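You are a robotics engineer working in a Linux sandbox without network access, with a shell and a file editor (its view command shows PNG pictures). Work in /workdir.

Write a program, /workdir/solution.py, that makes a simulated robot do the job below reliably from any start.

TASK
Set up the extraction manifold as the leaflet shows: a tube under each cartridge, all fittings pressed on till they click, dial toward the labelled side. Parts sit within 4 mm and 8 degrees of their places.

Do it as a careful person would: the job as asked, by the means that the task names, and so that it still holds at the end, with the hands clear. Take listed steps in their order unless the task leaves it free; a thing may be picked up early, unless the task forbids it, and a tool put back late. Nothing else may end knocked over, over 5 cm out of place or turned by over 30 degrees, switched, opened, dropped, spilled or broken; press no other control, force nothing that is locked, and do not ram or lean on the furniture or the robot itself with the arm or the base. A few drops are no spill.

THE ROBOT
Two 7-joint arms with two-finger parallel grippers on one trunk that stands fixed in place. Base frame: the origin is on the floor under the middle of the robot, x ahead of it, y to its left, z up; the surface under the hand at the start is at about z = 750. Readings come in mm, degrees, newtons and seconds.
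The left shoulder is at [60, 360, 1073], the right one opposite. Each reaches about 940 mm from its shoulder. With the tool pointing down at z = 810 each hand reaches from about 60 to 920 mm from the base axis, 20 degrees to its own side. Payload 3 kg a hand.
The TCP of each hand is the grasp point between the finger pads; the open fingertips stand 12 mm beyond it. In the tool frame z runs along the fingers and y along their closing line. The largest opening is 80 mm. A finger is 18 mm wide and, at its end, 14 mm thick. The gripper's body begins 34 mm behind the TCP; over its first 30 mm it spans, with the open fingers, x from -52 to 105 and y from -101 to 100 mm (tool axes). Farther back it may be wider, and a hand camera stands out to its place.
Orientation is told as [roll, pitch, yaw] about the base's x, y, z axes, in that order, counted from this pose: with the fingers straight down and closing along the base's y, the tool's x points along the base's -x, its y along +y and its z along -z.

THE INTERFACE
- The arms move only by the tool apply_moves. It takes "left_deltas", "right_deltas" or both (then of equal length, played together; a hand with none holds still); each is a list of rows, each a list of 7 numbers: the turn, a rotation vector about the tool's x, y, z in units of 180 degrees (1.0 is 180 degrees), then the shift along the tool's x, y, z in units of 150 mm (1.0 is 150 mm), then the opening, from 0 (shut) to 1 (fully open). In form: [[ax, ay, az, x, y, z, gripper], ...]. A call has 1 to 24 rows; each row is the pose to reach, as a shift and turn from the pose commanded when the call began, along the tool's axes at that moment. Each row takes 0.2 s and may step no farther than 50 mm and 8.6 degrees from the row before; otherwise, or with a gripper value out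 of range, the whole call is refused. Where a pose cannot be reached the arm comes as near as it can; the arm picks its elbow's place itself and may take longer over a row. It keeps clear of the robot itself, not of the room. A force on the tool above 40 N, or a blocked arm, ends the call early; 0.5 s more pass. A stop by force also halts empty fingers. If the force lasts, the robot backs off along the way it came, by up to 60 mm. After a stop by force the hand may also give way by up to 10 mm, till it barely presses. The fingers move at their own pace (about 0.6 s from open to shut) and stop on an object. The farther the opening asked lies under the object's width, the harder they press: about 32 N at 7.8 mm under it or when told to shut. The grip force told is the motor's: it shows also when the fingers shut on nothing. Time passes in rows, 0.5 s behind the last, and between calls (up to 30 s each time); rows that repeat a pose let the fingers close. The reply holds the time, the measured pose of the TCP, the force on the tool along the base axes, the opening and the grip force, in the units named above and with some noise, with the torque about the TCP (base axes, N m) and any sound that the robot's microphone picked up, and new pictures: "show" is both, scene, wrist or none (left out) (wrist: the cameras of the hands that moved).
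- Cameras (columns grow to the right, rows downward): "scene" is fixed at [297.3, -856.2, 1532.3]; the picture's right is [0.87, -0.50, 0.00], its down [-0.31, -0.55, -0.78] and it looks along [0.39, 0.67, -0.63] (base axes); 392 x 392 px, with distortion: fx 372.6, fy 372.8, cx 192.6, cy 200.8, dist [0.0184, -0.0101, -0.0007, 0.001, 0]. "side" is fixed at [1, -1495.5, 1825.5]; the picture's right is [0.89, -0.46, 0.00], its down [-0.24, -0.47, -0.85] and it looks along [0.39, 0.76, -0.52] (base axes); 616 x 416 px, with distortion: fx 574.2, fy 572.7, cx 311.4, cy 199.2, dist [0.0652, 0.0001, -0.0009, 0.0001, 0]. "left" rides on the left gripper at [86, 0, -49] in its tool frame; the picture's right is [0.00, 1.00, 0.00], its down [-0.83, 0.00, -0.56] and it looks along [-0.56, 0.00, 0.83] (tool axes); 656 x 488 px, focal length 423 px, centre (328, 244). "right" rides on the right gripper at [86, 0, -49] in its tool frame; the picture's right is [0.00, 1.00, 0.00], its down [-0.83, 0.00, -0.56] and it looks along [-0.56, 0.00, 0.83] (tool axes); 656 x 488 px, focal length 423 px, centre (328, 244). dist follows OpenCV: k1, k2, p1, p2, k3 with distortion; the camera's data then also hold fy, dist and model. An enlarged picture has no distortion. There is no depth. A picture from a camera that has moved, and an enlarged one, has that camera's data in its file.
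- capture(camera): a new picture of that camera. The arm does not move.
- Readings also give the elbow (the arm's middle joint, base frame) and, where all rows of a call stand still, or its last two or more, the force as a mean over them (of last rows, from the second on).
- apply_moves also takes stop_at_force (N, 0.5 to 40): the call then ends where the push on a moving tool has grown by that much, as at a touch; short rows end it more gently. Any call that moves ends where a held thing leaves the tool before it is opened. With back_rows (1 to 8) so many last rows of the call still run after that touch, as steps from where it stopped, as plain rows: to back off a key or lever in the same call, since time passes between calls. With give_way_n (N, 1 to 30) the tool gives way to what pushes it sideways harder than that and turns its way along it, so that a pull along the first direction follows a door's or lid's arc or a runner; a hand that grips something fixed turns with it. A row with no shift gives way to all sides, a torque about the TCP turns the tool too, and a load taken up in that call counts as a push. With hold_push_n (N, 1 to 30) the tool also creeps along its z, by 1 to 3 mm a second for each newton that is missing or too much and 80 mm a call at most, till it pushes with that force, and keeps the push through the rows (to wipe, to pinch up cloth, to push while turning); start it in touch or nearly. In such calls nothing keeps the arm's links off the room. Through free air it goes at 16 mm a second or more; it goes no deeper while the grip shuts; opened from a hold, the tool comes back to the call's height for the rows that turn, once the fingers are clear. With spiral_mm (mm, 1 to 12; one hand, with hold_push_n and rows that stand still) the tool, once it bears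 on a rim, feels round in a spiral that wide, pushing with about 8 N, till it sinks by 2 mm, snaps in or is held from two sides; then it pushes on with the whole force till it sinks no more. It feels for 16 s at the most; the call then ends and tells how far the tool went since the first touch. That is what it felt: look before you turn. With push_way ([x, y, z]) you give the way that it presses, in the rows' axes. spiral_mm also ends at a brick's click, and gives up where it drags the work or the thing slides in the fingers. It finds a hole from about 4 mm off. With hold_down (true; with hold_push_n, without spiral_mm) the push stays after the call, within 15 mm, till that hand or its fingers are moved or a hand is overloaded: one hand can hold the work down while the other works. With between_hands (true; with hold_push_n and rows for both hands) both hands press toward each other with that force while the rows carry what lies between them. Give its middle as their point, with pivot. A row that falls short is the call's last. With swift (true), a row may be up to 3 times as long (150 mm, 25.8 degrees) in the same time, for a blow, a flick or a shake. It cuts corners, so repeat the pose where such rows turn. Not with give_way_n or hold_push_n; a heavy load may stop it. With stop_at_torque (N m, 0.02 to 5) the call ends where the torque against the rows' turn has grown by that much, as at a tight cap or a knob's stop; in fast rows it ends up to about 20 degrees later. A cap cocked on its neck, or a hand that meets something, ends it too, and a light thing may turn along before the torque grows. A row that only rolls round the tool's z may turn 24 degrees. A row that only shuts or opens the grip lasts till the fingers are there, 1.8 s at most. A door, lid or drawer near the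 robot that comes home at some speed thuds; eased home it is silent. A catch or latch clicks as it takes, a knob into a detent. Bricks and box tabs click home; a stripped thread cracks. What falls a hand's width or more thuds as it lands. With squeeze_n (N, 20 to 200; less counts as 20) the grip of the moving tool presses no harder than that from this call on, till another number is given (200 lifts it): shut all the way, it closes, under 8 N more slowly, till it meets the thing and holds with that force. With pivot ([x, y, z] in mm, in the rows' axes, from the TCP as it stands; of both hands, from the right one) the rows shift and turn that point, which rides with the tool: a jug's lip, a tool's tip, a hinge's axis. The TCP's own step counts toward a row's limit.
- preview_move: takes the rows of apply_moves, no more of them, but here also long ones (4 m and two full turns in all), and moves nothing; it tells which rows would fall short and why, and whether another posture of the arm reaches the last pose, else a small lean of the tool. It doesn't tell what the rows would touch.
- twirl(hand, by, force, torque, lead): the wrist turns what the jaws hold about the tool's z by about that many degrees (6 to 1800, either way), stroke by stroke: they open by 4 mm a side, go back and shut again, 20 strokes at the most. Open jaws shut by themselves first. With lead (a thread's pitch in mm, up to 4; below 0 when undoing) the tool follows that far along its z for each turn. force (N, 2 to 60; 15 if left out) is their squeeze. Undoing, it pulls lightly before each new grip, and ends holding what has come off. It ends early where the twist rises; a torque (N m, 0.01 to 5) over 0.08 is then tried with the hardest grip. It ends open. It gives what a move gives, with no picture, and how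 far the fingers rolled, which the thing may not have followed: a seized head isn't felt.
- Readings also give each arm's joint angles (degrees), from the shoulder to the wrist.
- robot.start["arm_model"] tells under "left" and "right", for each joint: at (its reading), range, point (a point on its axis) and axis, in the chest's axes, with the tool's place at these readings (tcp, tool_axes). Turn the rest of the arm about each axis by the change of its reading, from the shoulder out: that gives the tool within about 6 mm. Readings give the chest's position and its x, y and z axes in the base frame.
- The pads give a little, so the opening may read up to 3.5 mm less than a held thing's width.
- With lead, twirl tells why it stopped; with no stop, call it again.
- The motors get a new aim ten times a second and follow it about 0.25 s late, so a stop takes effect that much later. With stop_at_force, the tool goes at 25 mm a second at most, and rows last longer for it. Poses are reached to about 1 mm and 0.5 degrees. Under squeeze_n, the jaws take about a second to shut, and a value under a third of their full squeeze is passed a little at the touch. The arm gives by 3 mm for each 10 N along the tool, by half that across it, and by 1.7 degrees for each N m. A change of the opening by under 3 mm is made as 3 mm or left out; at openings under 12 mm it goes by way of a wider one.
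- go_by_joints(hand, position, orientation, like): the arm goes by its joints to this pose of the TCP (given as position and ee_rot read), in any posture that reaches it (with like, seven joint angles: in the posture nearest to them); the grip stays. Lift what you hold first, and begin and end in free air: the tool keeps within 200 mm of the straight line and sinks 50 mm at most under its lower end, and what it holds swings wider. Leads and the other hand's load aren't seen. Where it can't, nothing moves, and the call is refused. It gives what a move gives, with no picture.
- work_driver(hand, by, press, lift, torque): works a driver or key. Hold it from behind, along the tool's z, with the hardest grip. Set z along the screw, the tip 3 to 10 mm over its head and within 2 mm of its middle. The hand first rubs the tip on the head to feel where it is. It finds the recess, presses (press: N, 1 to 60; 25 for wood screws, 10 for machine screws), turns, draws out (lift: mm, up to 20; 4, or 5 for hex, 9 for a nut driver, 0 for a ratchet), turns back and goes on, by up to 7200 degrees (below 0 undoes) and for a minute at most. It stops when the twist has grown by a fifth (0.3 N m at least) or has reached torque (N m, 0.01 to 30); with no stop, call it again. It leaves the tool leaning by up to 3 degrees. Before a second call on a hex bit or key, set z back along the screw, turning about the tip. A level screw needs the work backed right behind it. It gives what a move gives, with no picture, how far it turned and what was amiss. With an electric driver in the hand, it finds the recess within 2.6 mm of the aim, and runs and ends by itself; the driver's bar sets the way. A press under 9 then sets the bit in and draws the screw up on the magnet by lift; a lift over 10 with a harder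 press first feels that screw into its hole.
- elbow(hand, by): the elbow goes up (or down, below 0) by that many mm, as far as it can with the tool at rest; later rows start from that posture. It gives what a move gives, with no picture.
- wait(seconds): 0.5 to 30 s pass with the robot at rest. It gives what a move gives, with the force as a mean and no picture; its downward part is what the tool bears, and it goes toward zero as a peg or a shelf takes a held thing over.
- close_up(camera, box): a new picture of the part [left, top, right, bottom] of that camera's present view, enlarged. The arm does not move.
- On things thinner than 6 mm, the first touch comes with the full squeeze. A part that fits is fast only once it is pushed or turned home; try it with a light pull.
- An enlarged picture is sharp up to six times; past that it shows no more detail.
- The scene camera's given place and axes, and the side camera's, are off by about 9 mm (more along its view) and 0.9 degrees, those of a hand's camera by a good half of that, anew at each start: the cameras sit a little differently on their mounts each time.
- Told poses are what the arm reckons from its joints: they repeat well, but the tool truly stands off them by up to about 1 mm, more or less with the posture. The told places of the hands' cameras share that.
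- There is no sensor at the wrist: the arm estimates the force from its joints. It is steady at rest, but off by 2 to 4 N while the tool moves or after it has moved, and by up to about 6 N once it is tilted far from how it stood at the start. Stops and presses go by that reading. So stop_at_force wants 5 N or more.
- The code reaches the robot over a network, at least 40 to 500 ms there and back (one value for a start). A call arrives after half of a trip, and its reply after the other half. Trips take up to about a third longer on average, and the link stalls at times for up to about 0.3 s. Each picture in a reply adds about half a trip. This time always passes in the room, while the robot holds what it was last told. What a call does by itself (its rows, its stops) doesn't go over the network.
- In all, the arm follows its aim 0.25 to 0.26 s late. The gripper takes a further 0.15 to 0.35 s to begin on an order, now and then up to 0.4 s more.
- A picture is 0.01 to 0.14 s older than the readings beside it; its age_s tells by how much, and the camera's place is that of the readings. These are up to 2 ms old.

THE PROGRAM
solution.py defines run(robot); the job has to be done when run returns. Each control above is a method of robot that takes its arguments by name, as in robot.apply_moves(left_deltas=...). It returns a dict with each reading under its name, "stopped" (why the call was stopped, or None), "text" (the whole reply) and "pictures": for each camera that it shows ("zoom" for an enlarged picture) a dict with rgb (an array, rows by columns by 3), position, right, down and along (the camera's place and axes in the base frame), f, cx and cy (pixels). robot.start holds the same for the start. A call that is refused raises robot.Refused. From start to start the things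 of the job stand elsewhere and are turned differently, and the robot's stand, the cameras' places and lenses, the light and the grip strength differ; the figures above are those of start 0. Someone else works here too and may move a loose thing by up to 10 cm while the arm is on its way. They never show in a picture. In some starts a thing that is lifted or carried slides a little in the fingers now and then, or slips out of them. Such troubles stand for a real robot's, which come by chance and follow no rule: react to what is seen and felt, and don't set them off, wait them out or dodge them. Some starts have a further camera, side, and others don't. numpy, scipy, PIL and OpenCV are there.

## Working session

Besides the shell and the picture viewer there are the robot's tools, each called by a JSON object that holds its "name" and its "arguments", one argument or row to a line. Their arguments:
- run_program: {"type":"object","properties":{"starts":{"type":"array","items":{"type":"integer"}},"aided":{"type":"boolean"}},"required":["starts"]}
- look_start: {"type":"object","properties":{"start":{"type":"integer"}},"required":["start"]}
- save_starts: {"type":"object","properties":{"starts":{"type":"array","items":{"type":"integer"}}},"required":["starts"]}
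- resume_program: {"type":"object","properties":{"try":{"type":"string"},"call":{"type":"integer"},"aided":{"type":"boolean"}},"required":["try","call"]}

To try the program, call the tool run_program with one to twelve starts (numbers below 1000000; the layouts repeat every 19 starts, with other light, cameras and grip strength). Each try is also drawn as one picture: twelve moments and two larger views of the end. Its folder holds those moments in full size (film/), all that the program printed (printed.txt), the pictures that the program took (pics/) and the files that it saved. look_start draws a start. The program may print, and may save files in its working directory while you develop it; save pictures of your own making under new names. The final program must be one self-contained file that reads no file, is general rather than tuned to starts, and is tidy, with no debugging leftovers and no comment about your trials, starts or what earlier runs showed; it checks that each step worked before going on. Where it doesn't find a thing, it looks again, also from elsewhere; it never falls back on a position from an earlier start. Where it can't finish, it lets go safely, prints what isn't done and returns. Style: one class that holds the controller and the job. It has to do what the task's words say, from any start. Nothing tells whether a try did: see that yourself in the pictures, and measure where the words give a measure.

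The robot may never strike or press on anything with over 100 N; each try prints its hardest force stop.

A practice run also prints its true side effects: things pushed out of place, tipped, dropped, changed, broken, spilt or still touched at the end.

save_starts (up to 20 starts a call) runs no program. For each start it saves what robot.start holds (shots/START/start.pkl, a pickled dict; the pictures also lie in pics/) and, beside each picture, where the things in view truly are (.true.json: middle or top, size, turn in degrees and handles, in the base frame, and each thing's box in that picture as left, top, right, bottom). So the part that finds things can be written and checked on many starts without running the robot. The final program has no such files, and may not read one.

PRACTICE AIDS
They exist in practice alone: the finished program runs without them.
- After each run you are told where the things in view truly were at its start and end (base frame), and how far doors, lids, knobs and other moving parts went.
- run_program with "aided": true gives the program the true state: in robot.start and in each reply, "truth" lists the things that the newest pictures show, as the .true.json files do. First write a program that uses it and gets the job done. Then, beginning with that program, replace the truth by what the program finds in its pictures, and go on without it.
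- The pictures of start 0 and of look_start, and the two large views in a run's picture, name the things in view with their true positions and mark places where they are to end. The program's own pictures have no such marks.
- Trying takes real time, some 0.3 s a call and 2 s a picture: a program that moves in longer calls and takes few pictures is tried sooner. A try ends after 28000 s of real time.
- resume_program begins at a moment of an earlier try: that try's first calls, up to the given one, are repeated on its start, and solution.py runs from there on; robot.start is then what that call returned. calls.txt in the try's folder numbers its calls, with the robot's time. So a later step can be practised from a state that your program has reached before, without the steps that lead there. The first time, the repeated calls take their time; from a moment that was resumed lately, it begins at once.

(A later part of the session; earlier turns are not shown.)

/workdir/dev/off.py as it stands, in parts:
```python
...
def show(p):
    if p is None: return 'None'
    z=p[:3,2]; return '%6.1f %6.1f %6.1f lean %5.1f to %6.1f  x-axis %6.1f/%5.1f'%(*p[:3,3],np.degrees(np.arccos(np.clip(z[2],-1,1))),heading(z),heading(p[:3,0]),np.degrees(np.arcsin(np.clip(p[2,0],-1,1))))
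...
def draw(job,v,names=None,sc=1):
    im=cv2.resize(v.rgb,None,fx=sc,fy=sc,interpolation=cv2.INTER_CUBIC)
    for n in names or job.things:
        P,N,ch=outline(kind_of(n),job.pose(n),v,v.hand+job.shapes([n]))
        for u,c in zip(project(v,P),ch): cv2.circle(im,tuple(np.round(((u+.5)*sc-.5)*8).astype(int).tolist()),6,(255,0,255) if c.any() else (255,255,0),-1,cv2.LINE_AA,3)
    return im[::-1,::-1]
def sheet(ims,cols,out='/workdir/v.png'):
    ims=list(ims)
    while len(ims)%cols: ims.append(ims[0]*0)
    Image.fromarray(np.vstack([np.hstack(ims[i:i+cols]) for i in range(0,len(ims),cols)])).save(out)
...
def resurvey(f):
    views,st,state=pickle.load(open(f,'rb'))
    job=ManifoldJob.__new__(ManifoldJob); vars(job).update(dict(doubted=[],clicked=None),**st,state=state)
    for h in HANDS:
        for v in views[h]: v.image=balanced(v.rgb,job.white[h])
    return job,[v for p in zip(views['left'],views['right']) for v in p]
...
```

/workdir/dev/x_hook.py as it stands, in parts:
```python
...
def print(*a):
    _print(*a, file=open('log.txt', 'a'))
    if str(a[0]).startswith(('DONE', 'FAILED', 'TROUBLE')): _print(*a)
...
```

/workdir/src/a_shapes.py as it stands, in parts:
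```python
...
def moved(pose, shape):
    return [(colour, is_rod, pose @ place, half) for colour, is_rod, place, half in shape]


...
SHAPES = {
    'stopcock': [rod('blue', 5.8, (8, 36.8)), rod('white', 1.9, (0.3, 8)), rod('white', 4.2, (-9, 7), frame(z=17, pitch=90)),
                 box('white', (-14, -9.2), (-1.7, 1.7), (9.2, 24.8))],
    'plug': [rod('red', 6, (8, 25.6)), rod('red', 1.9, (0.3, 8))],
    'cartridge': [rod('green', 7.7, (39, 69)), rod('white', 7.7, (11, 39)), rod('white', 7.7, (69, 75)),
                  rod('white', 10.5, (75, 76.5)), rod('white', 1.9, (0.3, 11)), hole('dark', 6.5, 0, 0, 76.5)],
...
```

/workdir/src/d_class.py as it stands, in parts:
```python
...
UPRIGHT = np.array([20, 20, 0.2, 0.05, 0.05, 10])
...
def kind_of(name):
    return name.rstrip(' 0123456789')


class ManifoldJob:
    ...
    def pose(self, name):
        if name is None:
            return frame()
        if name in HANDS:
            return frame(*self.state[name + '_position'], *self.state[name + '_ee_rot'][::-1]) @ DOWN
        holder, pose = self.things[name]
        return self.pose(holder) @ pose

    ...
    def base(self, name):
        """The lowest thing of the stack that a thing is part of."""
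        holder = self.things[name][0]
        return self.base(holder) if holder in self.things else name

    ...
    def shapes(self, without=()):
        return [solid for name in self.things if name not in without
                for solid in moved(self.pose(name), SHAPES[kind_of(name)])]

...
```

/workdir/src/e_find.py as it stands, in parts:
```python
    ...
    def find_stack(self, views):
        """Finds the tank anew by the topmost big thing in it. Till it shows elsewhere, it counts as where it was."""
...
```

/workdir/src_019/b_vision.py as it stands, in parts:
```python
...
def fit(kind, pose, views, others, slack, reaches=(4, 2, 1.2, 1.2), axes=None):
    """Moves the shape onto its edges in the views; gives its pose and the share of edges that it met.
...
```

```bash
cd /workdir; cat src/e_find.py
```

```text
    def refit(self, name, views, slack, least=CLEAR, reaches=(4, 2, 1.2, 1.2)):
        """Fits a known thing anew, in doubt also from a little aside; tells whether it was seen."""
        kind, known, others = kind_of(name), self.pose(name), self.shapes([name])
        pose, score = best_fit(kind, spun(kind, known), views, others, slack, reaches)
        if score < SURE:
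            aside = [frame(*way * 0.8 * reaches[0]) @ known for way in np.vstack([np.eye(2), -np.eye(2)])]
            other, better = best_fit(kind, aside, views, others, slack, reaches)
            pose, score = (other, better) if better > score + 0.05 else (pose, score)
        if score >= least:
            self.note(name, raised(pose, known[2, 3] - pose[2, 3]) if upright(known) else pose, self.things[name][0])
        return score >= least

    def add(self, kind, pose, holder=None):
        names = (f'{kind} {number}' for number in itertools.count(1))
        name = next(name for name in names if name not in self.things) if kind in NEEDED else kind
        self.note(name, pose, holder)
        return name

    def forget(self, name):
        for other in self.held_by(name):
            self.forget(other)
        self.placed = {step: other for step, other in self.placed.items() if other != name}
        del self.things[name]

    def missing(self, kind):
        return sum(kind_of(name) == kind for name in self.things) < NEEDED.get(kind, 1)

    def within_work(self, pose):
        """Whether a place is on the part of the bench that the job takes up."""
        if 'rack' not in self.things:
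            return 250 < pose[0, 3] < 1000 and abs(pose[1, 3]) < 800
        x, y, _ = carry(inv(self.pose('rack')), pose[:3, 3])
        return -220 < x < 215 and -850 < y < 420

    def accounted_for(self, view, pixel, colour):
        """Whether a known thing, or the hand, shows that colour there."""
        solids = stack(view.hand + self.shapes())
        rays = at_height(view, pixel + 3 * np.array([[0, 0], [1, 0], [-1, 0], [0, 1], [0, -1]]), BENCH)
        met, _ = cast(solids, view.pose[:3, 3], rays)
        return (solids.colour[met[met >= 0]] == colour).any()

    def sightings(self, kind, views, stances, slack, shelf=None):
        """Yields fits of a shape to the patches of its colour, the likeliest first; with a shelf, to those on it."""
        marks, colour, guesses = (stances @ SHAPES[kind][0][2])[:, :3, 3], SHAPES[kind][0][0], []
        for view in views:
            for pixel, area in spots(view, NAMES[colour]):
                poses = stances.copy()
                poses[:, :3, 3] += at_height(view, pixel, marks[:, 2:]) - marks
                mark = poses[0] @ SHAPES[kind][0][2]
                if self.within_work(mark) and (not shelf or (np.abs(inv(shelf[2]) @ mark[:, 3])[:2] < shelf[3][:2] + 12).all()):
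                    share = area / mark_areas(kind, poses, view)
                    alike = likeness(kind, poses, view) * (share > 0.25) * (share < 1.5)
                    guesses.append((alike.max(), view, pixel, poses[np.argsort(-alike)[:18 if kind == 'carrier' else 4]]))
        for alike, view, pixel, poses in sorted(guesses, key=lambda guess: -guess[0]):
            if alike > 0.25 and not self.accounted_for(view, pixel, colour):
                pose, score = best_fit(kind, poses, [view], self.shapes(), slack, (7, 5, 3, 2))
                if score > 0.8 * SEEN:
                    yield *best_fit(kind, twins(kind, pose, 180), views, self.shapes(), slack, (5, 3, 1.5)), None

    def in_rack(self, kind, views):
        """Yields fits to what stands in the rack's free holes."""
        for seat in self.free_holes(kind, 360) if 'rack' in self.things else ():
            poses = np.array([self.pose('rack') @ seat @ frame(yaw=spin) for spin in range(0, 360, 360 if kind in ROUND else 45)])
            if max(likeness(kind, poses, view).max() for view in views) > 0.15:
                yield *best_fit(kind, poses, views, self.shapes(), SEATED, (3, 2)), 'rack'

    def lying(self, kind, views):
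        """Yields fits to what lies on the bench, or has fallen on the rack or the lid."""
        shelves = [solid for name, part in (('rack', slice(3)), ('lid', slice(1, 2))) if name in self.things
                   for solid in moved(self.pose(name), SHAPES[name][part])]
        for shelf in [None] + shelves:
            level = shelf[2][2, 3] + shelf[3][2] if shelf else BENCH
            stances = np.array([frame(z=level, yaw=yaw) @ stance for yaw in range(0, 360, 15) for stance in LYING[kind]])
            found = self.sightings(kind, views, stances, ASKEW if shelf else LOOSE, shelf)
            yield from itertools.islice(found, 4 if shelf else 3 + 3 * NEEDED[kind])

    def find(self, kind, fits):
        """Adds things of a kind until none is missing: clear fits at once, fair ones if none is better."""
        def take(pose, score, holder, least):
            vacant = room_around(pose @ SHAPES[kind][0][2], np.zeros((1, 4)), self.obstacles(), 2) >= 2
            if score >= least and self.missing(kind) and vacant:
                self.add(kind, pose, holder)

        fair = []
        for pose, score, holder in fits if self.missing(kind) else ():
            fair.append((pose, score * 0.8 ** sum(gap(pose, other)[0] < 40 for other in self.doubted), holder))
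            take(*fair[-1], SURE)
            if not self.missing(kind):
                break
        for each in sorted(fair, key=lambda each: -each[1]):
            take(*each, SEEN)

    def find_standing(self, kind, views, stances):
        found = self.sightings('filled rack' if kind == 'rack' else kind, views, np.array(stances), UPRIGHT)
        self.find(kind, itertools.islice(found, 6))

    def find_stack(self, views):
        """Finds the tank anew by the topmost big thing in it. Till it shows elsewhere, it counts as where it was."""
        top = [name for name in ('tank', 'carrier', 'lid') if name in self.things and self.base(name) == 'tank'][-1]
        pose, score = fit(top, self.pose(top), views, self.shapes([top]), UPRIGHT)
        if score < SURE:
            known, self.things = self.things, {name: self.things[name] for name in self.things if self.base(name) != 'tank'}
            self.find_standing(top, views, [frame(z=pose[2, 3], yaw=yaw) for yaw in range(-45, 46, 3)])
            found, self.things = self.things.get(top), known
            pose = found[1] if found else pose if score >= SEEN else self.pose(top)
        self.shift(top, pose)

    def find_at_seat(self, views):
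        """Looks whether the next step's thing is at its seat already: home, or else to be taken again."""
        number, (kind, host, seat, depth) = self.next_step()
        goal = self.pose(host) @ seat
        leans = [frame(z=depth - 1, pitch=pitch, roll=roll) for pitch, roll in itertools.product((0, -15, 15), repeat=2)]
        pose, score = best_fit(kind, goal @ np.array([frame(), *leans]), views, self.shapes(), ASKEW, (7, 5, 3, 1.5))
        if score >= CLEAR and upright(pose):
            home = norm(pose[:3, 3] - goal[:3, 3]) < 5 and (kind not in FITTINGS or self.clicked == number)
            if home:
                self.placed[number] = self.add(kind, goal, host)
            else:
                self.add(kind, pose)

    def find_all(self, views):
        """Looks for each thing where it was last, and for what is missing everywhere."""
        if 'rack' in self.things:
            self.refit('rack', views, UPRIGHT, SEEN, (18, 10, 5, 2, 1.2))
        if 'tank' in self.things:
            self.find_stack(views)
        for name in self.held_by(None) + self.held_by('rack'):
            if name not in ('rack', 'tank') and not self.refit(name, views, SEATED if upright(self.pose(name)) else LOOSE):
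                self.forget(name)
        if 'tank' in self.things and self.missing(self.next_step()[1][0]):
            self.find_at_seat(views)
        for kind, stances in STANDING.items():
            self.find_standing(kind, views, stances)
        for kind in NEEDED:
            self.find(kind, itertools.chain(self.in_rack(kind, views), self.lying(kind, views)))
```

```bash
cd /workdir; cat src/f_plan.py
```

```text
    # ---- planning

    def feasible(self, hand, tools, costs, openings, solids, lift, ways=0):
        """Yields those tool poses that the open hand can come to, go their way from and rise from, the likeliest first.

        Each comes as its index, its cost, and that cost with the want of room round the hand added.
        """
        arm, openings, ways = self.arms[hand], np.broadcast_to(openings, len(tools)), np.broadcast_to(ways, (len(tools), 3))
        joints, reached = postures(arm, tools)
        failures = sum(norm((tools - spent)[:, :3] * [40, 40, 40, 1], axis=(1, 2)) < 15 for spent in self.spent)
        reached, costs = reached & (failures < 2), costs + 1.5 * failures
        for nearby in (tools @ frame(z=-60), raised(tools, lift + 15)) if reached.any() else ():
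            reached[reached] &= nearest_postures(arm, nearby[reached], joints[reached])[1] if reached.any() else False
        costs, (places, axes, _) = np.where(reached, costs + strain(arm, joints), np.inf), chain(arm, joints)
        for k in np.argsort(costs)[:np.isfinite(costs).sum()]:
            room, back = 9, -tools[k, :3, 2]
            for shift in (0 * back, 20 * back, 60 * back, (0, 0, 15), (0, 0, lift + 15), ways[k])[:5 + ways[k].any()]:
                if room >= 2.5:
                    room = room_at(frame(*shift) @ tools[k], places[k] + shift, axes[k], hand_balls(openings[k]), solids, room)
            if room >= 2.5:
                yield k, costs[k], costs[k] + ((9 - room) / 6.5) ** 2

    def grips(self, hand, name, start, to_stand, lift):
        """The grips by which the hand can take a thing at `start`, or the one that it has, with their costs."""
        kind, (holder, held), usable = kind_of(name), self.things[name], {}
        if holder in HANDS:  # to be stood up, its tip must be in the camera's sight
            fit_for_it = holder == hand and not (to_stand and held[0, 2] > 0.5)
            return [(grip(inv(held), self.state[hand + '_opening'] + 1, 0), 0)] if fit_for_it else []
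        ways = standing_grips(kind) if upright(start) else lying_grips(kind, start, to_stand)
        found = self.feasible(hand, np.array([start @ way.take for way in ways]), np.array([way.cost for way in ways]),
                              [way.opening for way in ways], self.obstacles([name]), lift)
        for k, _, cost in sorted(found, key=lambda each: each[2]):
            alike = ways[k].held[2] if kind in ROUND else ways[k].held  # a round thing can be turned as need be
            usable.setdefault((alike.round(2) + 0).tobytes(), (ways[k], cost + 0.2 * (hand != self.working)))
        return list(usable.values())

    def transfer(self, name, start, host, seats, depth, costs=0, act=None, ways=0):
        """The best hand and grip that take a thing from `start` to one of the seats on the host, if any do."""
        solids, best = self.obstacles([name]), None
        goals, costs = self.pose(host) @ np.array(seats), np.broadcast_to(costs, len(seats))
        ways = np.broadcast_to(ways, (len(seats), 3))
        lift = RACK_DEPTH.get(kind_of(name), 10) if self.things[name][0] == 'rack' else 10
        play = PLAY + 8 * ((kind_of(name), host) == ('cartridge', 'rack') and depth > 0)  # it leans, and its flange might catch
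        for hand in HANDS:
            usable = self.grips(hand, name, start, upright(goals[0]), lift)
            pairs = list(itertools.product(usable[:1000 // len(goals) + 3], range(len(goals))))
            if not pairs:
                continue
            found = self.feasible(hand, np.array([goals[goal] @ way.held for (way, _), goal in pairs]),
                                  np.array([cost + costs[goal] for (_, cost), goal in pairs]),
                                  [round(way.width) + play for (way, _), _ in pairs], solids, depth,
                                  [ways[goal] for _, goal in pairs])
            for tried, (k, least, cost) in enumerate(found):
                if best and least + tried / 100 >= best.cost:
                    break
                if not best or cost < best.cost:
                    (way, _), goal = pairs[k]
                    best = SimpleNamespace(name=name, hand=hand, grip=way, host=host, seat=seats[goal],
                                           depth=depth, lift=lift, cost=cost, act=act or self.put, way=ways[goal])
        return best

    def to_seat(self, name, start, step):
        """The move that does a step of the leaflet."""
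        kind, host, seat, depth = step
        spins = range(0, 360, 15 if kind in ROUND else 360)
        if upright(start) and kind_of(name) == kind:
            return self.transfer(name, start, host, [seat @ frame(yaw=spin) for spin in spins], depth)

    def free_holes(self, kind, step=15):
        taken = [self.things[other][1][:2, 3] for other in self.held_by('rack')]
        return np.array([seat @ frame(yaw=spin) for seat in RACK_SEATS.get(kind, ()) for spin in range(0, 360, step)
                         if all(norm(seat[:2, 3] - place) > 12 for place in taken)]).reshape(-1, 4, 4)

    def to_rack(self, name, start, _):
        """The move that stands a thing in a free hole of the rack, as near to the tank as may be."""
        holder, now = self.things[name]
        seats = self.free_holes(kind_of(name))
        seats = seats[seats[:, 1, 3] < (now[1, 3] - 20 if holder == 'rack' else np.inf)]
        if len(seats):
            return self.transfer(name, start, 'rack', seats, RACK_DEPTH[kind_of(name)], seats[:, 1, 3] / 100)

    def cost_among(self, things, name, start, step):
        """What a step would cost if these were the things."""
        known, self.things = self.things, things
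        move, self.things = self.to_seat(name, start, step), known
        return move.cost if move else np.inf

    def turned(self, name, start, step, things=None):
        """The move that turns a thing in its hole, all or part of the way, so that it can be taken as the step needs it."""
        kind, rack = kind_of(name), self.pose('rack')
        if self.things[name][0] != 'rack' or kind in ROUND:
            return None
        hole = min(RACK_SEATS[kind], key=lambda seat: gap(rack @ seat, start)[0])
        seats = [hole @ frame(yaw=spin) for spin in range(0, 360, 30)]
        costs = [self.cost_among(things or self.things, name, rack @ seat, step) for seat in seats]
        holds = [{(hand, way.held.tobytes()) for hand in HANDS for way, _ in self.grips(hand, name, rack @ seat, True, 10)}
                 for seat in seats]
        for _ in range(2):
            costs = [min([cost] + [later + 10 for later, theirs in zip(costs, holds) if mine & theirs])
                     for cost, mine in zip(costs, holds)]
        move = self.transfer(name, start, 'rack', seats, RACK_DEPTH[kind], costs)
        return move if move and gap(rack @ move.seat, start)[1] > 10 else None

    def to_bench(self, name, start, _):
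        """The move that lays a lying thing down elsewhere, where it can be taken for standing up."""
        kind, solids, rack = kind_of(name), self.obstacles([name]), self.pose('rack')
        if self.things[name][0] in HANDS:
            start = self.taken_at @ self.things[name][1]
        if upright(start) or kind not in LYING:
            return None
        flat = min((frame(yaw=heading(start[:3, 2])) @ stance for stance in LYING[kind]), key=lambda pose: gap(pose, start)[1])
        if kind != 'gauge':
            flat = flat @ frame(yaw=heading((inv(flat) @ start)[:3, 0]))
        flat[:2, 3] -= (flat @ SHAPES[kind][0][2])[:2, 3]
        body, way = cover(SHAPES[kind], 10, -1), lying_grips(kind, raised(flat, BENCH), True)[0]
        spots = (frame(-80, y, 0, yaw) @ flat for y in range(-270, 300, 45) for yaw in range(0, 360, 30))
        seats = np.array([seat for seat in spots if room_around(rack @ seat, body, solids, 25) >= 25]).reshape(-1, 4, 4)
        holes, costs = self.free_holes(kind), np.full(len(seats), np.inf)
        for hand in HANDS if len(seats) and len(holes) else ():
            standing = self.feasible(hand, rack @ holes @ way.held, holes[:, 1, 3] / 200, way.opening, solids, 10)
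            for _, _, later in itertools.islice(standing, 1):
                for k, _, cost in self.feasible(hand, rack @ seats @ way.take, np.abs(seats[:, 1, 3]) / 500, way.opening, solids, 10):
                    costs[k] = min(costs[k], cost + later)
        if np.isfinite(costs).any():
            return self.transfer(name, start, 'rack', seats[np.isfinite(costs)], 0, costs[np.isfinite(costs)])

    def swept(self, name, start, _):
        """The move that pushes a lying thing toward the open, with a tube or a cartridge for a stick."""
        def cramped(point):
            room = room_around(frame(*point[:2], BENCH + 6), np.array([[0, 0, 0, -1e-6]]), solids, 60)
            return 60 - room + max(0, carry(inv(rack), point)[0] + 60)

        sticks = [other for other in self.held_by(self.working) or self.held_by('rack') if kind_of(other) in STICKS]
        if upright(start) or not sticks or self.things[name][0]:
            return None
        solids, rack, pushes = self.obstacles([name]), self.pose('rack'), []
        shaft = np.array([[0, 0, height, 8.0] for height in range(12, 80, 6)])
        now = cramped(carry(start, (0, 0, GRIP[kind_of(name)][3] / 2)))
        for begin, way, outcome in strokes(kind_of(name), start):
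            room = min(room_around(frame(*way * share) @ begin, shaft, solids, 6) for share in np.linspace(0, 1, 7))
            if room >= 2 and cramped(outcome) < now - 4:
                pushes.append((cramped(outcome) / 8 - room / 4, begin, way))
        pushes = [(cost, inv(rack) @ begin @ frame(yaw=spin), way)
                  for cost, begin, way in sorted(pushes, key=lambda push: push[0])[:8] for spin in range(0, 360, 30)]
        for stick in sorted(sticks, key=lambda other: (STICKS.index(kind_of(other)), -self.pose(other)[1, 3])) if pushes else ():
            costs, seats, ways = zip(*pushes)
            move = self.transfer(stick, self.pose(stick), 'rack', seats, 0, costs, functools.partial(self.sweep, name), ways)
            if move:
                return move

    def near_tank(self):
        """Where the tank is to stand: as it does, or up to 4 cm nearer, so that the gauge's socket is within reach."""
        socket = carry(self.pose('tank'), (37, 0, 0))[:2]
        inward = min((carry(arm.chest, arm.point[0])[:2] - socket for arm in self.arms.values()), key=norm)
        return frame(*unit(inward) * np.clip(norm(inward) - REACH, 0, 40) * (not self.drawn)) @ self.pose('tank')

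    def choose(self, names, step):
        """The best move for one of these things: the step itself, a stop on the way, or clearing a neighbour away."""
        lying = [name for name in self.held_by(None) if not upright(self.pose(name))]
        nearby = [name for name in lying if name not in names
                  and any(gap(self.pose(name), self.pose(other))[0] < 200 for other in names if other in lying)]
        for these, how in ((names, self.to_seat), (names, self.to_rack), (names, self.turned), (names, self.to_bench),
                           (names, self.swept), (nearby, self.to_rack), (nearby, self.to_bench)):
            for name in these:
                move = how(name, self.pose(name), step)
                if move:
                    return move

    def make_room(self, step):
        """Before the tank is built on: the move that clears away what lies beside it, or that draws it nearer."""
        place = self.near_tank()
        walls = stack(moved(place, SHAPES['tank']))
        move = self.choose([name for name in self.held_by(None) if not upright(self.pose(name))
                            and room_around(self.pose(name), cover(SHAPES[kind_of(name)], 10, -1), walls, 65) < 65], step)
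        if not move and gap(place, self.pose('tank'))[0] > 5:
            return self.transfer('tank', self.pose('tank'), 'rack', [inv(self.pose('rack')) @ place], 0, act=self.draw)
        return move

    def gauge_turned(self):
        """Before the lid is in the way: the move that turns the gauge, if it couldn't be taken beside the whole manifold."""
        for name in (name for name in self.held_by('rack') if kind_of(name) == 'gauge'):
            later = {other: self.things[other] for other in ('rack', 'tank', name)}
            for number, (kind, host, seat, _) in enumerate(STEPS[:-1]):
                later[f'{kind} {number}' if kind in NEEDED else kind] = host if host in STANDING else f'stopcock {host}', seat
            if self.cost_among(later, name, self.pose(name), STEPS[-1]) > 3:
                return self.turned(name, self.pose(name), STEPS[-1], later)

    def plan(self, step):
        """The next move toward a step. What the hand holds comes first, and one stick is kept while it may be needed."""
        kind, held = step[0], self.held_by(self.working)
        if 'rack' not in self.things or 'tank' not in self.things:
            raise RuntimeError('the rack and the tank are not both to be seen')
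        wanted = sorted((name for name in self.held_by(None) + self.held_by('rack') if kind_of(name) == kind),
                        key=lambda name: gap(self.pose(name), self.pose('tank'))[0])
        lying = [name for name in wanted if not upright(self.pose(name))]
        move = self.make_room(step) if kind == 'carrier' else self.gauge_turned() if kind == 'lid' else None
        if lying and kind in STICKS and len(wanted) - len(lying) + len(held) < 2:
            move = self.choose(lying, step)
        move = move or self.choose(held if kind in map(kind_of, held) else wanted, step)
        if held and not (move and move.name in held):
            move = self.choose(held, step)
        if not move:
            raise RuntimeError(f'no {kind} can be reached' if wanted or held else f'no {kind} is to be seen')
        return move
```

```bash
cd /workdir; cat src/g_work.py
```

```text
    # ---- handling

    def close_look(self, hand, name, more=()):
        return self.look(hand, np.vstack([skin(moved(self.pose(name), SHAPES[kind_of(name)]), 50), *more]))

    def check_tank(self, hand):
        """Only the label and the barb tell where the glass is, and they show best from the front."""
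        self.travel(hand, self.pose('tank') @ looking((-190, 70, 190), (-47, 45, 20), 0))
        if not self.refit('tank', [self.close_look(hand, 'tank')], UPRIGHT):
            raise RuntimeError('the tank is not where it was')

    def check_at_rest(self, hand, name):
        """Looks closely where a thing stands or lies."""
        kind, pose = kind_of(name), self.pose(name)
        if upright(pose):
            seen = self.refit(name, [self.close_look(hand, name)], SEATED if kind in NEEDED else UPRIGHT)
        else:
            poses = twins(kind, pose)
            view = self.close_look(hand, name, [carry(each, [(0, 0, 0), (0, 0, GRIP[kind][3])]) for each in poses])
            found, score = best_fit(kind, poses, [view], self.shapes([name]), LOOSE * [1, 1, 0.2, 0.5, 0.5, 1], (6, 4, 2, 1.2, 1.2))
            self.note(name, found)
            seen = score >= CLEAR
        if not seen:
            self.doubted.append(pose)
            self.forget(name)
            raise RuntimeError(f'the {kind} is not where it should be')

    def check_in_jaws(self, hand, name, view):
        """Looks how a thing sits in the jaws; it may have slid or turned between the pads."""
        kind, tool, others = kind_of(name), self.pose(hand), self.shapes([name])
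        pose, score = best_fit(kind, spun(kind, self.pose(name)), [view], others, IN_JAWS, (4, 2, 1.2, 1.2), tool)
        if score < FIRM:
            slid = [tool @ frame(x, 0, z, pitch=pitch) @ self.things[name][1]
                    for x in (0, -6, 6) for z in (3, -3, 9) for pitch in (0, -15, 15, -30, 30, -45, 45)]
            other, _ = best_fit(kind, slid, [view], others, SLID, (5, 3, 2), tool)
            other, better = best_fit(kind, spun(kind, other), [view], others, SLID, (4, 2, 1.2, 1.2), tool)
            if better > score + 0.1:
                pose, score = other, better
        if score < SEEN:
            raise RuntimeError(f'the {kind} is not seen in the jaws')
        self.note(name, pose, hand)

    def take(self, move):
        """Takes hold of the thing; tells False, with nothing touched, if it lies otherwise than was thought."""
        name, hand, way = move.name, move.hand, move.grip
        if hand != self.working:
            self.park(self.working)
        self.working, self.opening[hand] = hand, way.opening
        if 'tank' in (name, move.host):
            self.check_tank(hand)
        planned = self.pose(name) @ way.take
        self.attempt = planned
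        self.travel(hand, planned @ frame(z=-60))
        if name != 'tank':
            self.check_at_rest(hand, name)
        tool = self.pose(name) @ way.take
        if np.any(np.greater(gap(tool, planned), (4, 8))):
            return False
        tool = frame(*tool[:2, 3], planned[2, 3], untwist(tool @ inv(planned))[5]) @ frame(*-planned[:3, 3]) @ planned
        if (self.move(hand, tool @ frame(z=-25), 20) or self.move(hand, tool, 8, stop_at_force=10)
                or (inv(tool) @ self.pose(hand))[2, 3] < -3):
            self.move(hand, tool @ frame(z=-60))
            raise RuntimeError(f'the hand met something on its way to the {kind_of(name)}')
        off = untwist(inv(self.pose(hand)) @ self.pose(name) @ way.take)
        if not -4 < self.set_jaws(hand, 0) - way.width < 2.5:
            self.set_jaws(hand, way.opening)
            self.move(hand, tool @ frame(z=-60))
            raise RuntimeError(f'the {kind_of(name)} was missed')
        self.things[name], self.taken_at = (hand, twist(off * [1, 0, 1, 0, 1, 0]) @ inv(way.held)), tool
        return True

    def holding(self, move, seat, height):
        """The tool pose that holds the thing so high over its seat."""
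        return raised(seat, height) @ inv(self.things[move.name][1])

    def aim(self, move):
        """Brings the thing just over the mouth, looking from two heights; gives its seat, or None if the thing has slid."""
        name, hand, host = move.name, move.hand, move.host
        seat, views = self.pose(host) @ move.seat, []
        mouth = frame(*raised(seat, move.depth)[:3, 3])
        self.attempt = self.holding(move, seat, 0)
        if not upright(seat):
            self.travel(hand, self.holding(move, seat, 18), move.lift)
            return seat
        for height in (45 if move.depth and host == 'rack' else 18, 4) if move.depth else (18,):
            if views:
                self.move(hand, self.holding(move, seat, move.depth + height), 15)
            else:
                self.travel(hand, self.holding(move, seat, move.depth + height), move.lift)
            views.append(self.close_look(hand, name, [carry(mouth, list(itertools.product((-15, 15), (-35, 35), [0])))]))
            self.check_in_jaws(hand, name, views[-1])
            if np.any(np.greater(gap(inv(self.things[name][1]), move.grip.held), (4, 5))):
                return None
            views[-1].hand += moved(self.pose(name), SHAPES[kind_of(name)])
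            if move.depth and host != 'carrier':
                slack, least = (LABEL_BELOW, FAINT) if host == 'tank' else (NEAR_MOUTH, SEEN)
                pose, score = fit(kind_of(host), self.pose(host), views, self.shapes([name, host]), slack, axes=mouth)
                if score >= least:
                    seat = pose @ move.seat
                elif host not in ('rack', 'tank'):
                    raise RuntimeError(f'the {kind_of(host)} is not where it was')
        if move.depth and host != 'rack':
            self.shift(host, frame(*(seat - self.pose(host) @ move.seat)[:2, 3]) @ self.pose(host))
        return seat

    def ease(self, hand):
        """Takes back the push that the arm, like a spring, still holds."""
        if self.state[hand + '_ft_force'][2] > 4:
            self.move(hand, raised(self.pose(hand), 0.3 * self.state[hand + '_ft_force'][2]))

    def insert(self, move, seat):
        """Lowers the thing into its seat; wherever it bears on a rim, it feels round for the way in. Tells if it is home."""
        def height():
            return self.pose(move.name)[2, 3] - seat[2, 3]

        def lower(to, **options):
            self.move(hand, raised(self.pose(hand), to - height()), 8, **options)

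        hand = move.hand
        if not move.depth:
            self.move(hand, self.holding(move, seat, -1.5), 8, stop_at_force=8)
            return True
        aim, spirals = move.depth - 4, 0
        self.move(hand, self.holding(move, seat, aim), 5)
        for _ in range(5):
            if height() > aim + 2:
                if spirals == 2:
                    break
                self.ease(hand)
                self.play({hand: [self.pose(hand)] * 4}, hold_push_n=8, spiral_mm=4, push_way=(-self.pose(hand)[2, :3]).tolist())
                self.ease(hand)
                spirals += 1
            if height() > 10:
                lower(3, stop_at_force=12)
            aim = max(height() - 5, -1)
            lower(aim)
            if height() < 4:
                return True
        return False

    def press(self, move, seat):
        """Pushes a fitting straight home, harder at a second go. Tells if it has clicked."""
        for force in (24, 34):
            self.play({move.hand: [self.holding(move, seat, height) for height in np.linspace(move.depth + 2, -18, 24)]},
                      stop_at_force=force)
            if any(sound in self.state.get('heard', '') for sound in ('snap', 'click')):
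                self.clicked = self.next_step()[0]
                return True
            self.move(move.hand, self.holding(move, seat, move.depth + 2), 8)
        return False

    def let_go(self, hand, name):
        """Opens the jaws, the wider the more room there is, and rises."""
        self.ease(hand)
        tool, solids = self.pose(hand), self.obstacles([name])
        least, *wider = (min(80, round(self.state[hand + '_opening']) + PLAY + more) for more in (1, 5, 9, 13))
        roomy = [opening for opening in wider if all(room_around(raised(tool, height), balls, solids, 3) >= 3
                                                     for height in (0, 15, 30) for balls in hand_balls(opening)[:2])]
        self.set_jaws(hand, max([least, *roomy]))
        self.move(hand, raised(self.pose(hand), 45), 20)

    def put(self, move):
        """Brings the held thing to its seat and lets go; tells False, still holding it, if it has slid in the jaws."""
        name, hand, seat = move.name, move.hand, self.aim(move)
        if seat is None:
            return False
        if not (self.press if move.host != 'rack' and kind_of(name) in FITTINGS else self.insert)(move, seat):
            self.move(hand, self.holding(move, seat, move.depth + 15))
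            raise RuntimeError(f'the {kind_of(name)} does not go in')
        self.things[name] = move.host, move.seat
        self.let_go(hand, name)
        self.check_at_rest(hand, name)
        if move.host == 'tank':  # what sits in the glass shows better where that is
            found, self.things[name] = self.pose(name), (move.host, move.seat)
            self.shift(name, found)
        return True

    def sweep(self, name, move):
        """Pushes a lying thing along the bench with the held stick, and looks where it has got to."""
        hand, seat = move.hand, self.aim(move)
        if seat is None:
            return
        begin, there = self.holding(move, seat, 0), self.pose(name)[:3, 3] + move.way / 2
        self.spent.append(begin)
        if not self.move(hand, begin, 8, stop_at_force=6):
            self.move(hand, frame(*move.way) @ begin, 8, stop_at_force=6)
            self.move(hand, frame(*unit(move.way) * -4) @ self.pose(hand))
        self.move(hand, raised(self.pose(hand), 45), 20)
        self.forget(name)
        self.travel(hand, looking(there + (-90, 75, 270), there + (0, 75, 0)))
        self.find(kind_of(name), self.lying(kind_of(name), [self.look(hand)]))
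        if name not in self.things:
            raise RuntimeError(f'the {kind_of(name)} is out of sight')

    def draw(self, move):
        """Slides the tank along the bench, its front wall lifted a little."""
        hand, start = move.hand, self.pose(move.hand)
        goal = frame(*(self.pose('rack') @ move.seat - self.pose('tank'))[:2, 3]) @ start
        self.play({hand: [raised(start, 3), *glide([raised(start, 3), raised(goal, 3)], 4, 6), goal]})
        self.note('tank', frame(*(self.pose(hand) - start)[:2, 3]) @ inv(self.pose(hand) @ inv(start)) @ self.pose('tank'))
        self.drawn = True
        self.let_go(hand, 'tank')

    # ---- the whole job

    def survey(self):
        self.opening = dict.fromkeys(HANDS, 80)
        views = self.overview()
        for hand in () if self.surveys else HANDS:
            self.mount[hand] = camera_mount(views[hand])
        self.surveys += 1
        self.find_all([view for pair in zip(*views.values()) for view in pair])
        self.park('left' if self.working == 'right' else 'right')

    def set_down(self, hand, name):
        """Sets a thing down by feel, however it sits in the jaws: a big one where it was taken, a small one in the open."""
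        tool, solids = self.taken_at, self.obstacles()
        if kind_of(name) in NEEDED:
            places = list(itertools.product((-45, -65, -85), range(-260, 300, 20)))
            spots = np.array([self.pose('rack') @ frame(x, y, 14) @ DOWN for x, y in places])
            costs = [-room_around(spot, np.array([[0, 0, -20, -1e-6]]), solids, 70) / 10 - x / 40 for spot, (x, _) in zip(spots, places)]
            tool = spots[next(self.feasible(hand, spots, np.array(costs), 30, solids, 100), [np.argmin(costs)])[0]]
        self.travel(hand, raised(tool, 110), 15)
        self.move(hand, tool, 8, stop_at_force=6)
        self.forget(name)
        self.let_go(hand, name)

    def free_hand(self):
        """Puts away what the hand holds, in the rack if that can be done."""
        hand = self.working
        for name in self.held_by(hand):
            if self.set_jaws(hand, 0) < 5:
                self.forget(name)
                continue
            move, self.in_trouble = None if self.in_trouble == name else self.to_rack(name, self.pose(name), None), name
            if not (move and self.put(move)):
                self.set_down(hand, name)
        self.in_trouble = None
        if self.surveys:
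            self.travel(hand, PARKING[hand], 30)

    def do_step(self):
        """Makes moves until the next step is done."""
        number, step = self.next_step()
        for _ in range(MOST_MOVES):
            move = self.plan(step)
            if (self.held_by(move.hand) or self.take(move)) and move.act(move) and move.host != 'rack':
                self.placed[number] = move.name
                return
        raise RuntimeError(f'no way was found to bring a {step[0]} to its place')

    def build(self):
        """Goes through the steps. After a setback it frees the hand and looks the bench over again."""
        setbacks = collections.Counter()
        while len(self.placed) < len(STEPS):
            try:
                self.free_hand()
                self.survey()
                while len(self.placed) < len(STEPS):
                    self.do_step()
            except (RuntimeError, self.robot.Refused) as trouble:
                self.report(trouble)
                self.spent += [] if self.attempt is None else [self.attempt]
                self.attempt = None
                setbacks[len(self.placed)] += 1
                if setbacks[len(self.placed)] > MOST_SETBACKS:
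                    return

    def report(self, trouble):
        print(f'Setback: {trouble}.')

    def finish(self):
        """Leaves the hands empty and clear, and tells what isn't done."""
        for _ in range(3):
            try:
                self.free_hand()
                break
            except (RuntimeError, self.robot.Refused) as trouble:
                self.report(trouble)
        left = collections.Counter(kind for step, (kind, *_) in enumerate(STEPS) if step not in self.placed)
        print('Not in place: ' + ', '.join(f'{number} x {kind}' for kind, number in left.items()) if left else 'The manifold is set up.')


def run(robot):
    job = ManifoldJob(robot)
    job.build()
    job.finish()
```

```bash
cd /workdir; cat t57.py; cat dev/off.py; ls runs/019_start114/survey*; cat lg.sh
```

```text
exec(open('/workdir/dev/off.py').read())
for f in sys.argv[1:]:
    job,V=resurvey(f); before={n:job.pose(n) for n in job.things}; pl=len(job.placed)
    t0=time.time(); job.find_all(V); t=time.time()-t0
    sc={n:fit(kind_of(n),job.pose(n),V,job.shapes([n]),UPRIGHT*0+.01,(1.5,))[1] for n in job.things if n not in job.placed.values()}
    new=[n for n in job.things if n not in before or gap(before[n],job.pose(n))[0]>8]
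    print(f[14:-4].replace('survey',''),'t%.0f'%t,'rack %.1f %.1f'%gap(before['rack'],job.pose('rack')),'placed+%d'%(len(job.placed)-pl) if len(job.placed)>pl else '',{k:count(job,k) for k in [*NEEDED,*STANDING] if job.missing(k)},' '.join('%s:%.2f'%(n,x) for n,x in sc.items() if x<0.45 and n not in new),
      '| new',' '.join('%s:%.2f@%.0f,%.0f,%.0f%s'%(n[:4],sc.get(n,0),*job.pose(n)[:3,3],'U' if upright(job.pose(n)) else '') for n in new),flush=True)
import pickle,time,sys,glob,json,os,re
from PIL import Image
import numpy as np
np.set_printoptions(suppress=True,precision=2,linewidth=200)
exec(''.join(open(f).read() for f in sorted(glob.glob('/workdir/src/*.py'))))
def show(p):
    if p is None: return 'None'
    z=p[:3,2]; return '%6.1f %6.1f %6.1f lean %5.1f to %6.1f  x-axis %6.1f/%5.1f'%(*p[:3,3],np.degrees(np.arccos(np.clip(z[2],-1,1))),heading(z),heading(p[:3,0]),np.degrees(np.arcsin(np.clip(p[2,0],-1,1))))
def load(s,recal=False):
    views,st,last,m=pickle.load(open(f'/workdir/dev/sv{s}.pkl','rb'))
    job=ManifoldJob(SimpleNamespace(start=st)); job.state=last
    for h in HANDS:
        job.white[h]=np.median(views[h][0].rgb.reshape(-1,3),0)+1
        for v in views[h]: v.image=balanced(v.rgb,job.white[h])
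        if recal: m[h]=camera_mount(views[h])
        job.mount[h]=m[h]
    if recal:
        pickle.dump(({h:[SimpleNamespace(**{k:x for k,x in vars(v).items() if k not in('image','tints','classes')}) for v in views[h]] for h in HANDS},st,last,m),open(f'/workdir/dev/sv{s}.pkl','wb'))
    return job,[v for p in zip(views['left'],views['right']) for v in p]
def draw(job,v,names=None,sc=1):
    im=cv2.resize(v.rgb,None,fx=sc,fy=sc,interpolation=cv2.INTER_CUBIC)
    for n in names or job.things:
        P,N,ch=outline(kind_of(n),job.pose(n),v,v.hand+job.shapes([n]))
        for u,c in zip(project(v,P),ch): cv2.circle(im,tuple(np.round(((u+.5)*sc-.5)*8).astype(int).tolist()),6,(255,0,255) if c.any() else (255,255,0),-1,cv2.LINE_AA,3)
    return im[::-1,::-1]
def sheet(ims,cols,out='/workdir/v.png'):
    ims=list(ims)
    while len(ims)%cols: ims.append(ims[0]*0)
    Image.fromarray(np.vstack([np.hstack(ims[i:i+cols]) for i in range(0,len(ims),cols)])).save(out)
def truth(s):
    return [t for t in json.load(open(f'/workdir/shots/{s%19}/pics/000_scene.true.json'))['things']]
def detail(kind,pose,v,others,reach=1,size=(490,365),pad=12):
    P,N,ch=outline(kind,pose,v,v.hand+others)
    if not len(P): return np.zeros((size[1],size[0],3),np.uint8)
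    sh,cl,px=edge_shifts(v,P,N,ch,reach)
    U=project(v,P); U2=project(v,P+sh[:,None]*N)
    lo,hi=U.min(0)-pad,U.max(0)+pad; sc=min(size[0]/(hi-lo)[0],size[1]/(hi-lo)[1]); o=(lo+hi)/2-np.array(size)/2/sc
    im=cv2.warpAffine(v.rgb,np.array([[sc,0,-o[0]*sc],[0,sc,-o[1]*sc]]),size,flags=cv2.INTER_CUBIC)
    for u,u2,c,k in zip(U,U2,cl,ch):
        col=(0,255,0) if c>0.3 else (255,255,0) if c>0.1 else (255,0,0)
        a,b=[tuple(np.round((w-o)*sc*8).astype(int).tolist()) for w in (u,u2)]
        cv2.line(im,a,b,col,1,cv2.LINE_AA,3); cv2.circle(im,a,12 if k.any() else 6,col,-1,cv2.LINE_AA,3)
    return np.ascontiguousarray(im[::-1,::-1])
KN={'glass manifold tank':('tank',(0,11.5,61)),'white tube carrier':('carrier',(0,0,51)),'white manifold lid':('lid',(0,0,21)),'amber test tube':('tube',(0,0,50)),'blue stopcock':('stopcock',(-4,0,18.5)),'green sorbent cartridge':('cartridge',(0,0,38.2))}
def getv(run,n):
    d=glob.glob(f'/workdir/runs/{run}')[0]
    v=SimpleNamespace(**pickle.load(open(f'{d}/v{n:03d}.pkl','rb'))); v.rgb=np.array(Image.open(f'{d}/v{n:03d}.jpg')); v.image=balanced(v.rgb,v.white); return v
def over(v,fits=None,key='pose'):
    im=v.rgb.copy()
    for f in fits or v.fits:
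        P,N,ch=outline(f['kind'],f[key],v,v.hand+f['others'])
        if not len(P): continue
        sh,cl,px=edge_shifts(v,P,N,ch,1.5)
        for u,u2,c,k in zip(project(v,P),project(v,P+sh[:,None]*N),cl,ch):
            col=(0,255,0) if c>0.3 else (255,255,0) if c>0.1 else (255,0,0)
            a,b=[tuple(np.round(w*8).astype(int).tolist()) for w in (u,u2)]
            cv2.line(im,a,b,col,1,cv2.LINE_AA,3); cv2.circle(im,a,10 if k.any() else 5,col,-1,cv2.LINE_AA,3)
    return np.ascontiguousarray(im[::-1,::-1])
def tl(T):
    y,p,r=Rotation.from_matrix((T@DOWN)[:3,:3]).as_euler('ZYX',degrees=True); return '%.0f/%.0f'%(y,p)+('r%.0f'%r if abs(r)>8 else '')
def mk(s):
    job=ManifoldJob(SimpleNamespace(start=pickle.load(open(f'/workdir/dev/sv{s}.pkl','rb'))[1])); job.things=pickle.load(open(f'/workdir/dev/th{s}.pkl','rb')); return job
def built(s,upto):
    job=mk(s)
    for step in range(upto):
        kind,host,seat,depth=STEPS[step]; host=job.placed.get(host,host)
        n=[n for n in job.things if kind_of(n)==kind and n not in job.placed.values()][0]
        job.things[n]=(host,seat); job.placed[step]=n
    return job
def why(job,name,tool,opening):
    o=[]
    for h in HANDS:
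        j,r=postures(job.arms[h],tool[None]); o.append('%s%d'%(h[0],r[0]))
    for gi,g in enumerate(hand_balls(opening)):
        for n in job.things:
            if n==name: continue
            r=room_around(tool,g,stack(moved(job.pose(n),SHAPES[kind_of(n)])),9)
            rb=room_around(tool,g,stack(moved(frame(5000),SHAPES['plug'])),9)
            if r<4 and r<rb: o.append('g%d:%s %.1f'%(gi,n,r))
        if rb<4: o.append('g%d:bench %.1f'%(gi,rb))
    return tl(tool)+' '+' '.join(o)
def resurvey(f):
    views,st,state=pickle.load(open(f,'rb'))
    job=ManifoldJob.__new__(ManifoldJob); vars(job).update(dict(doubted=[],clicked=None),**st,state=state)
    for h in HANDS:
        for v in views[h]: v.image=balanced(v.rgb,job.white[h])
    return job,[v for p in zip(views['left'],views['right']) for v in p]
def count(job,k): return sum(kind_of(n)==k for n in job.things)
runs/019_start114/survey0052.pkl
runs/019_start114/survey0091.pkl
runs/019_start114/survey0191.pkl
runs/019_start114/survey0252.pkl
runs/019_start114/survey0743.pkl
#!/bin/bash
# lg.sh run from to : log lines between two call numbers
awk -v a=$2 -v b=$3 '{ if (match($0,/#[0-9]+/)) n=substr($0,RSTART+1,RLENGTH-1)+0; else if ($1=="MOVE") n=$3+0; if (n>=a && n<=b) print }' /workdir/runs/$1/log.txt | sed -e "s/; the commanded pose now lies on the row's line, as far along as the tool got//; s/{'swift': True}/sw/; s/'stop_at_force': /F/; s/ (right hand)//; s/ (left hand)//; s/, 'push_way': \[[^]]*\]//; s/  */ /g; s/ apply//" | grep -v '^TEXT' | cut -c1-${W:-170}
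```

```bash
cd /workdir; export OMP_NUM_THREADS=1 OPENBLAS_NUM_THREADS=1; cat > t80.py <<'E'
exec(open('/workdir/dev/off.py').read())
job,V=resurvey('runs/019_start114/survey0743.pkl')
print(job.placed)
print('lid',show(job.pose('lid')))
p,sc=fit('lid',job.pose('lid'),V,job.shapes(['lid']),UPRIGHT); print(show(p),sc)
p,sc=fit('lid',job.pose('lid'),V,[s for n in job.things if job.base(n)!='tank' for s in moved(job.pose(n),SHAPES[kind_of(n)])],UPRIGHT,(18,10,5,2,1.2)); print(show(p),sc)
t0=time.time(); job.find_stack(V); print('stack',show(job.pose('lid')),time.time()-t0)
sheet([draw(job,v,['lid']) for v in V[1::2]],2)
E
python t80.py
```

```text
{0: 'carrier', 1: 'tube 1', 2: 'tube 2', 3: 'tube 3', 4: 'tube 4', 5: 'tube 5', 6: 'lid', 7: 'stopcock 2', 8: 'stopcock 1', 9: 'stopcock 5', 10: 'stopcock 4', 11: 'stopcock 3', 12: 'plug 1', 13: 'cartridge 1', 14: 'cartridge 2'}
lid  746.2 -202.0  862.7 lean   0.0 to  150.6  x-axis   -4.8/  0.0
 744.2 -200.3  862.7 lean   0.0 to  147.2  x-axis   -4.4/  0.0 0.06677213786417963
 741.8 -209.7  862.7 lean   0.0 to  144.1  x-axis    3.8/  0.0 0.170269909586606
stack  746.2 -202.0  862.7 lean   0.0 to  150.6  x-axis   -4.8/  0.0 1.8247642517089844
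```

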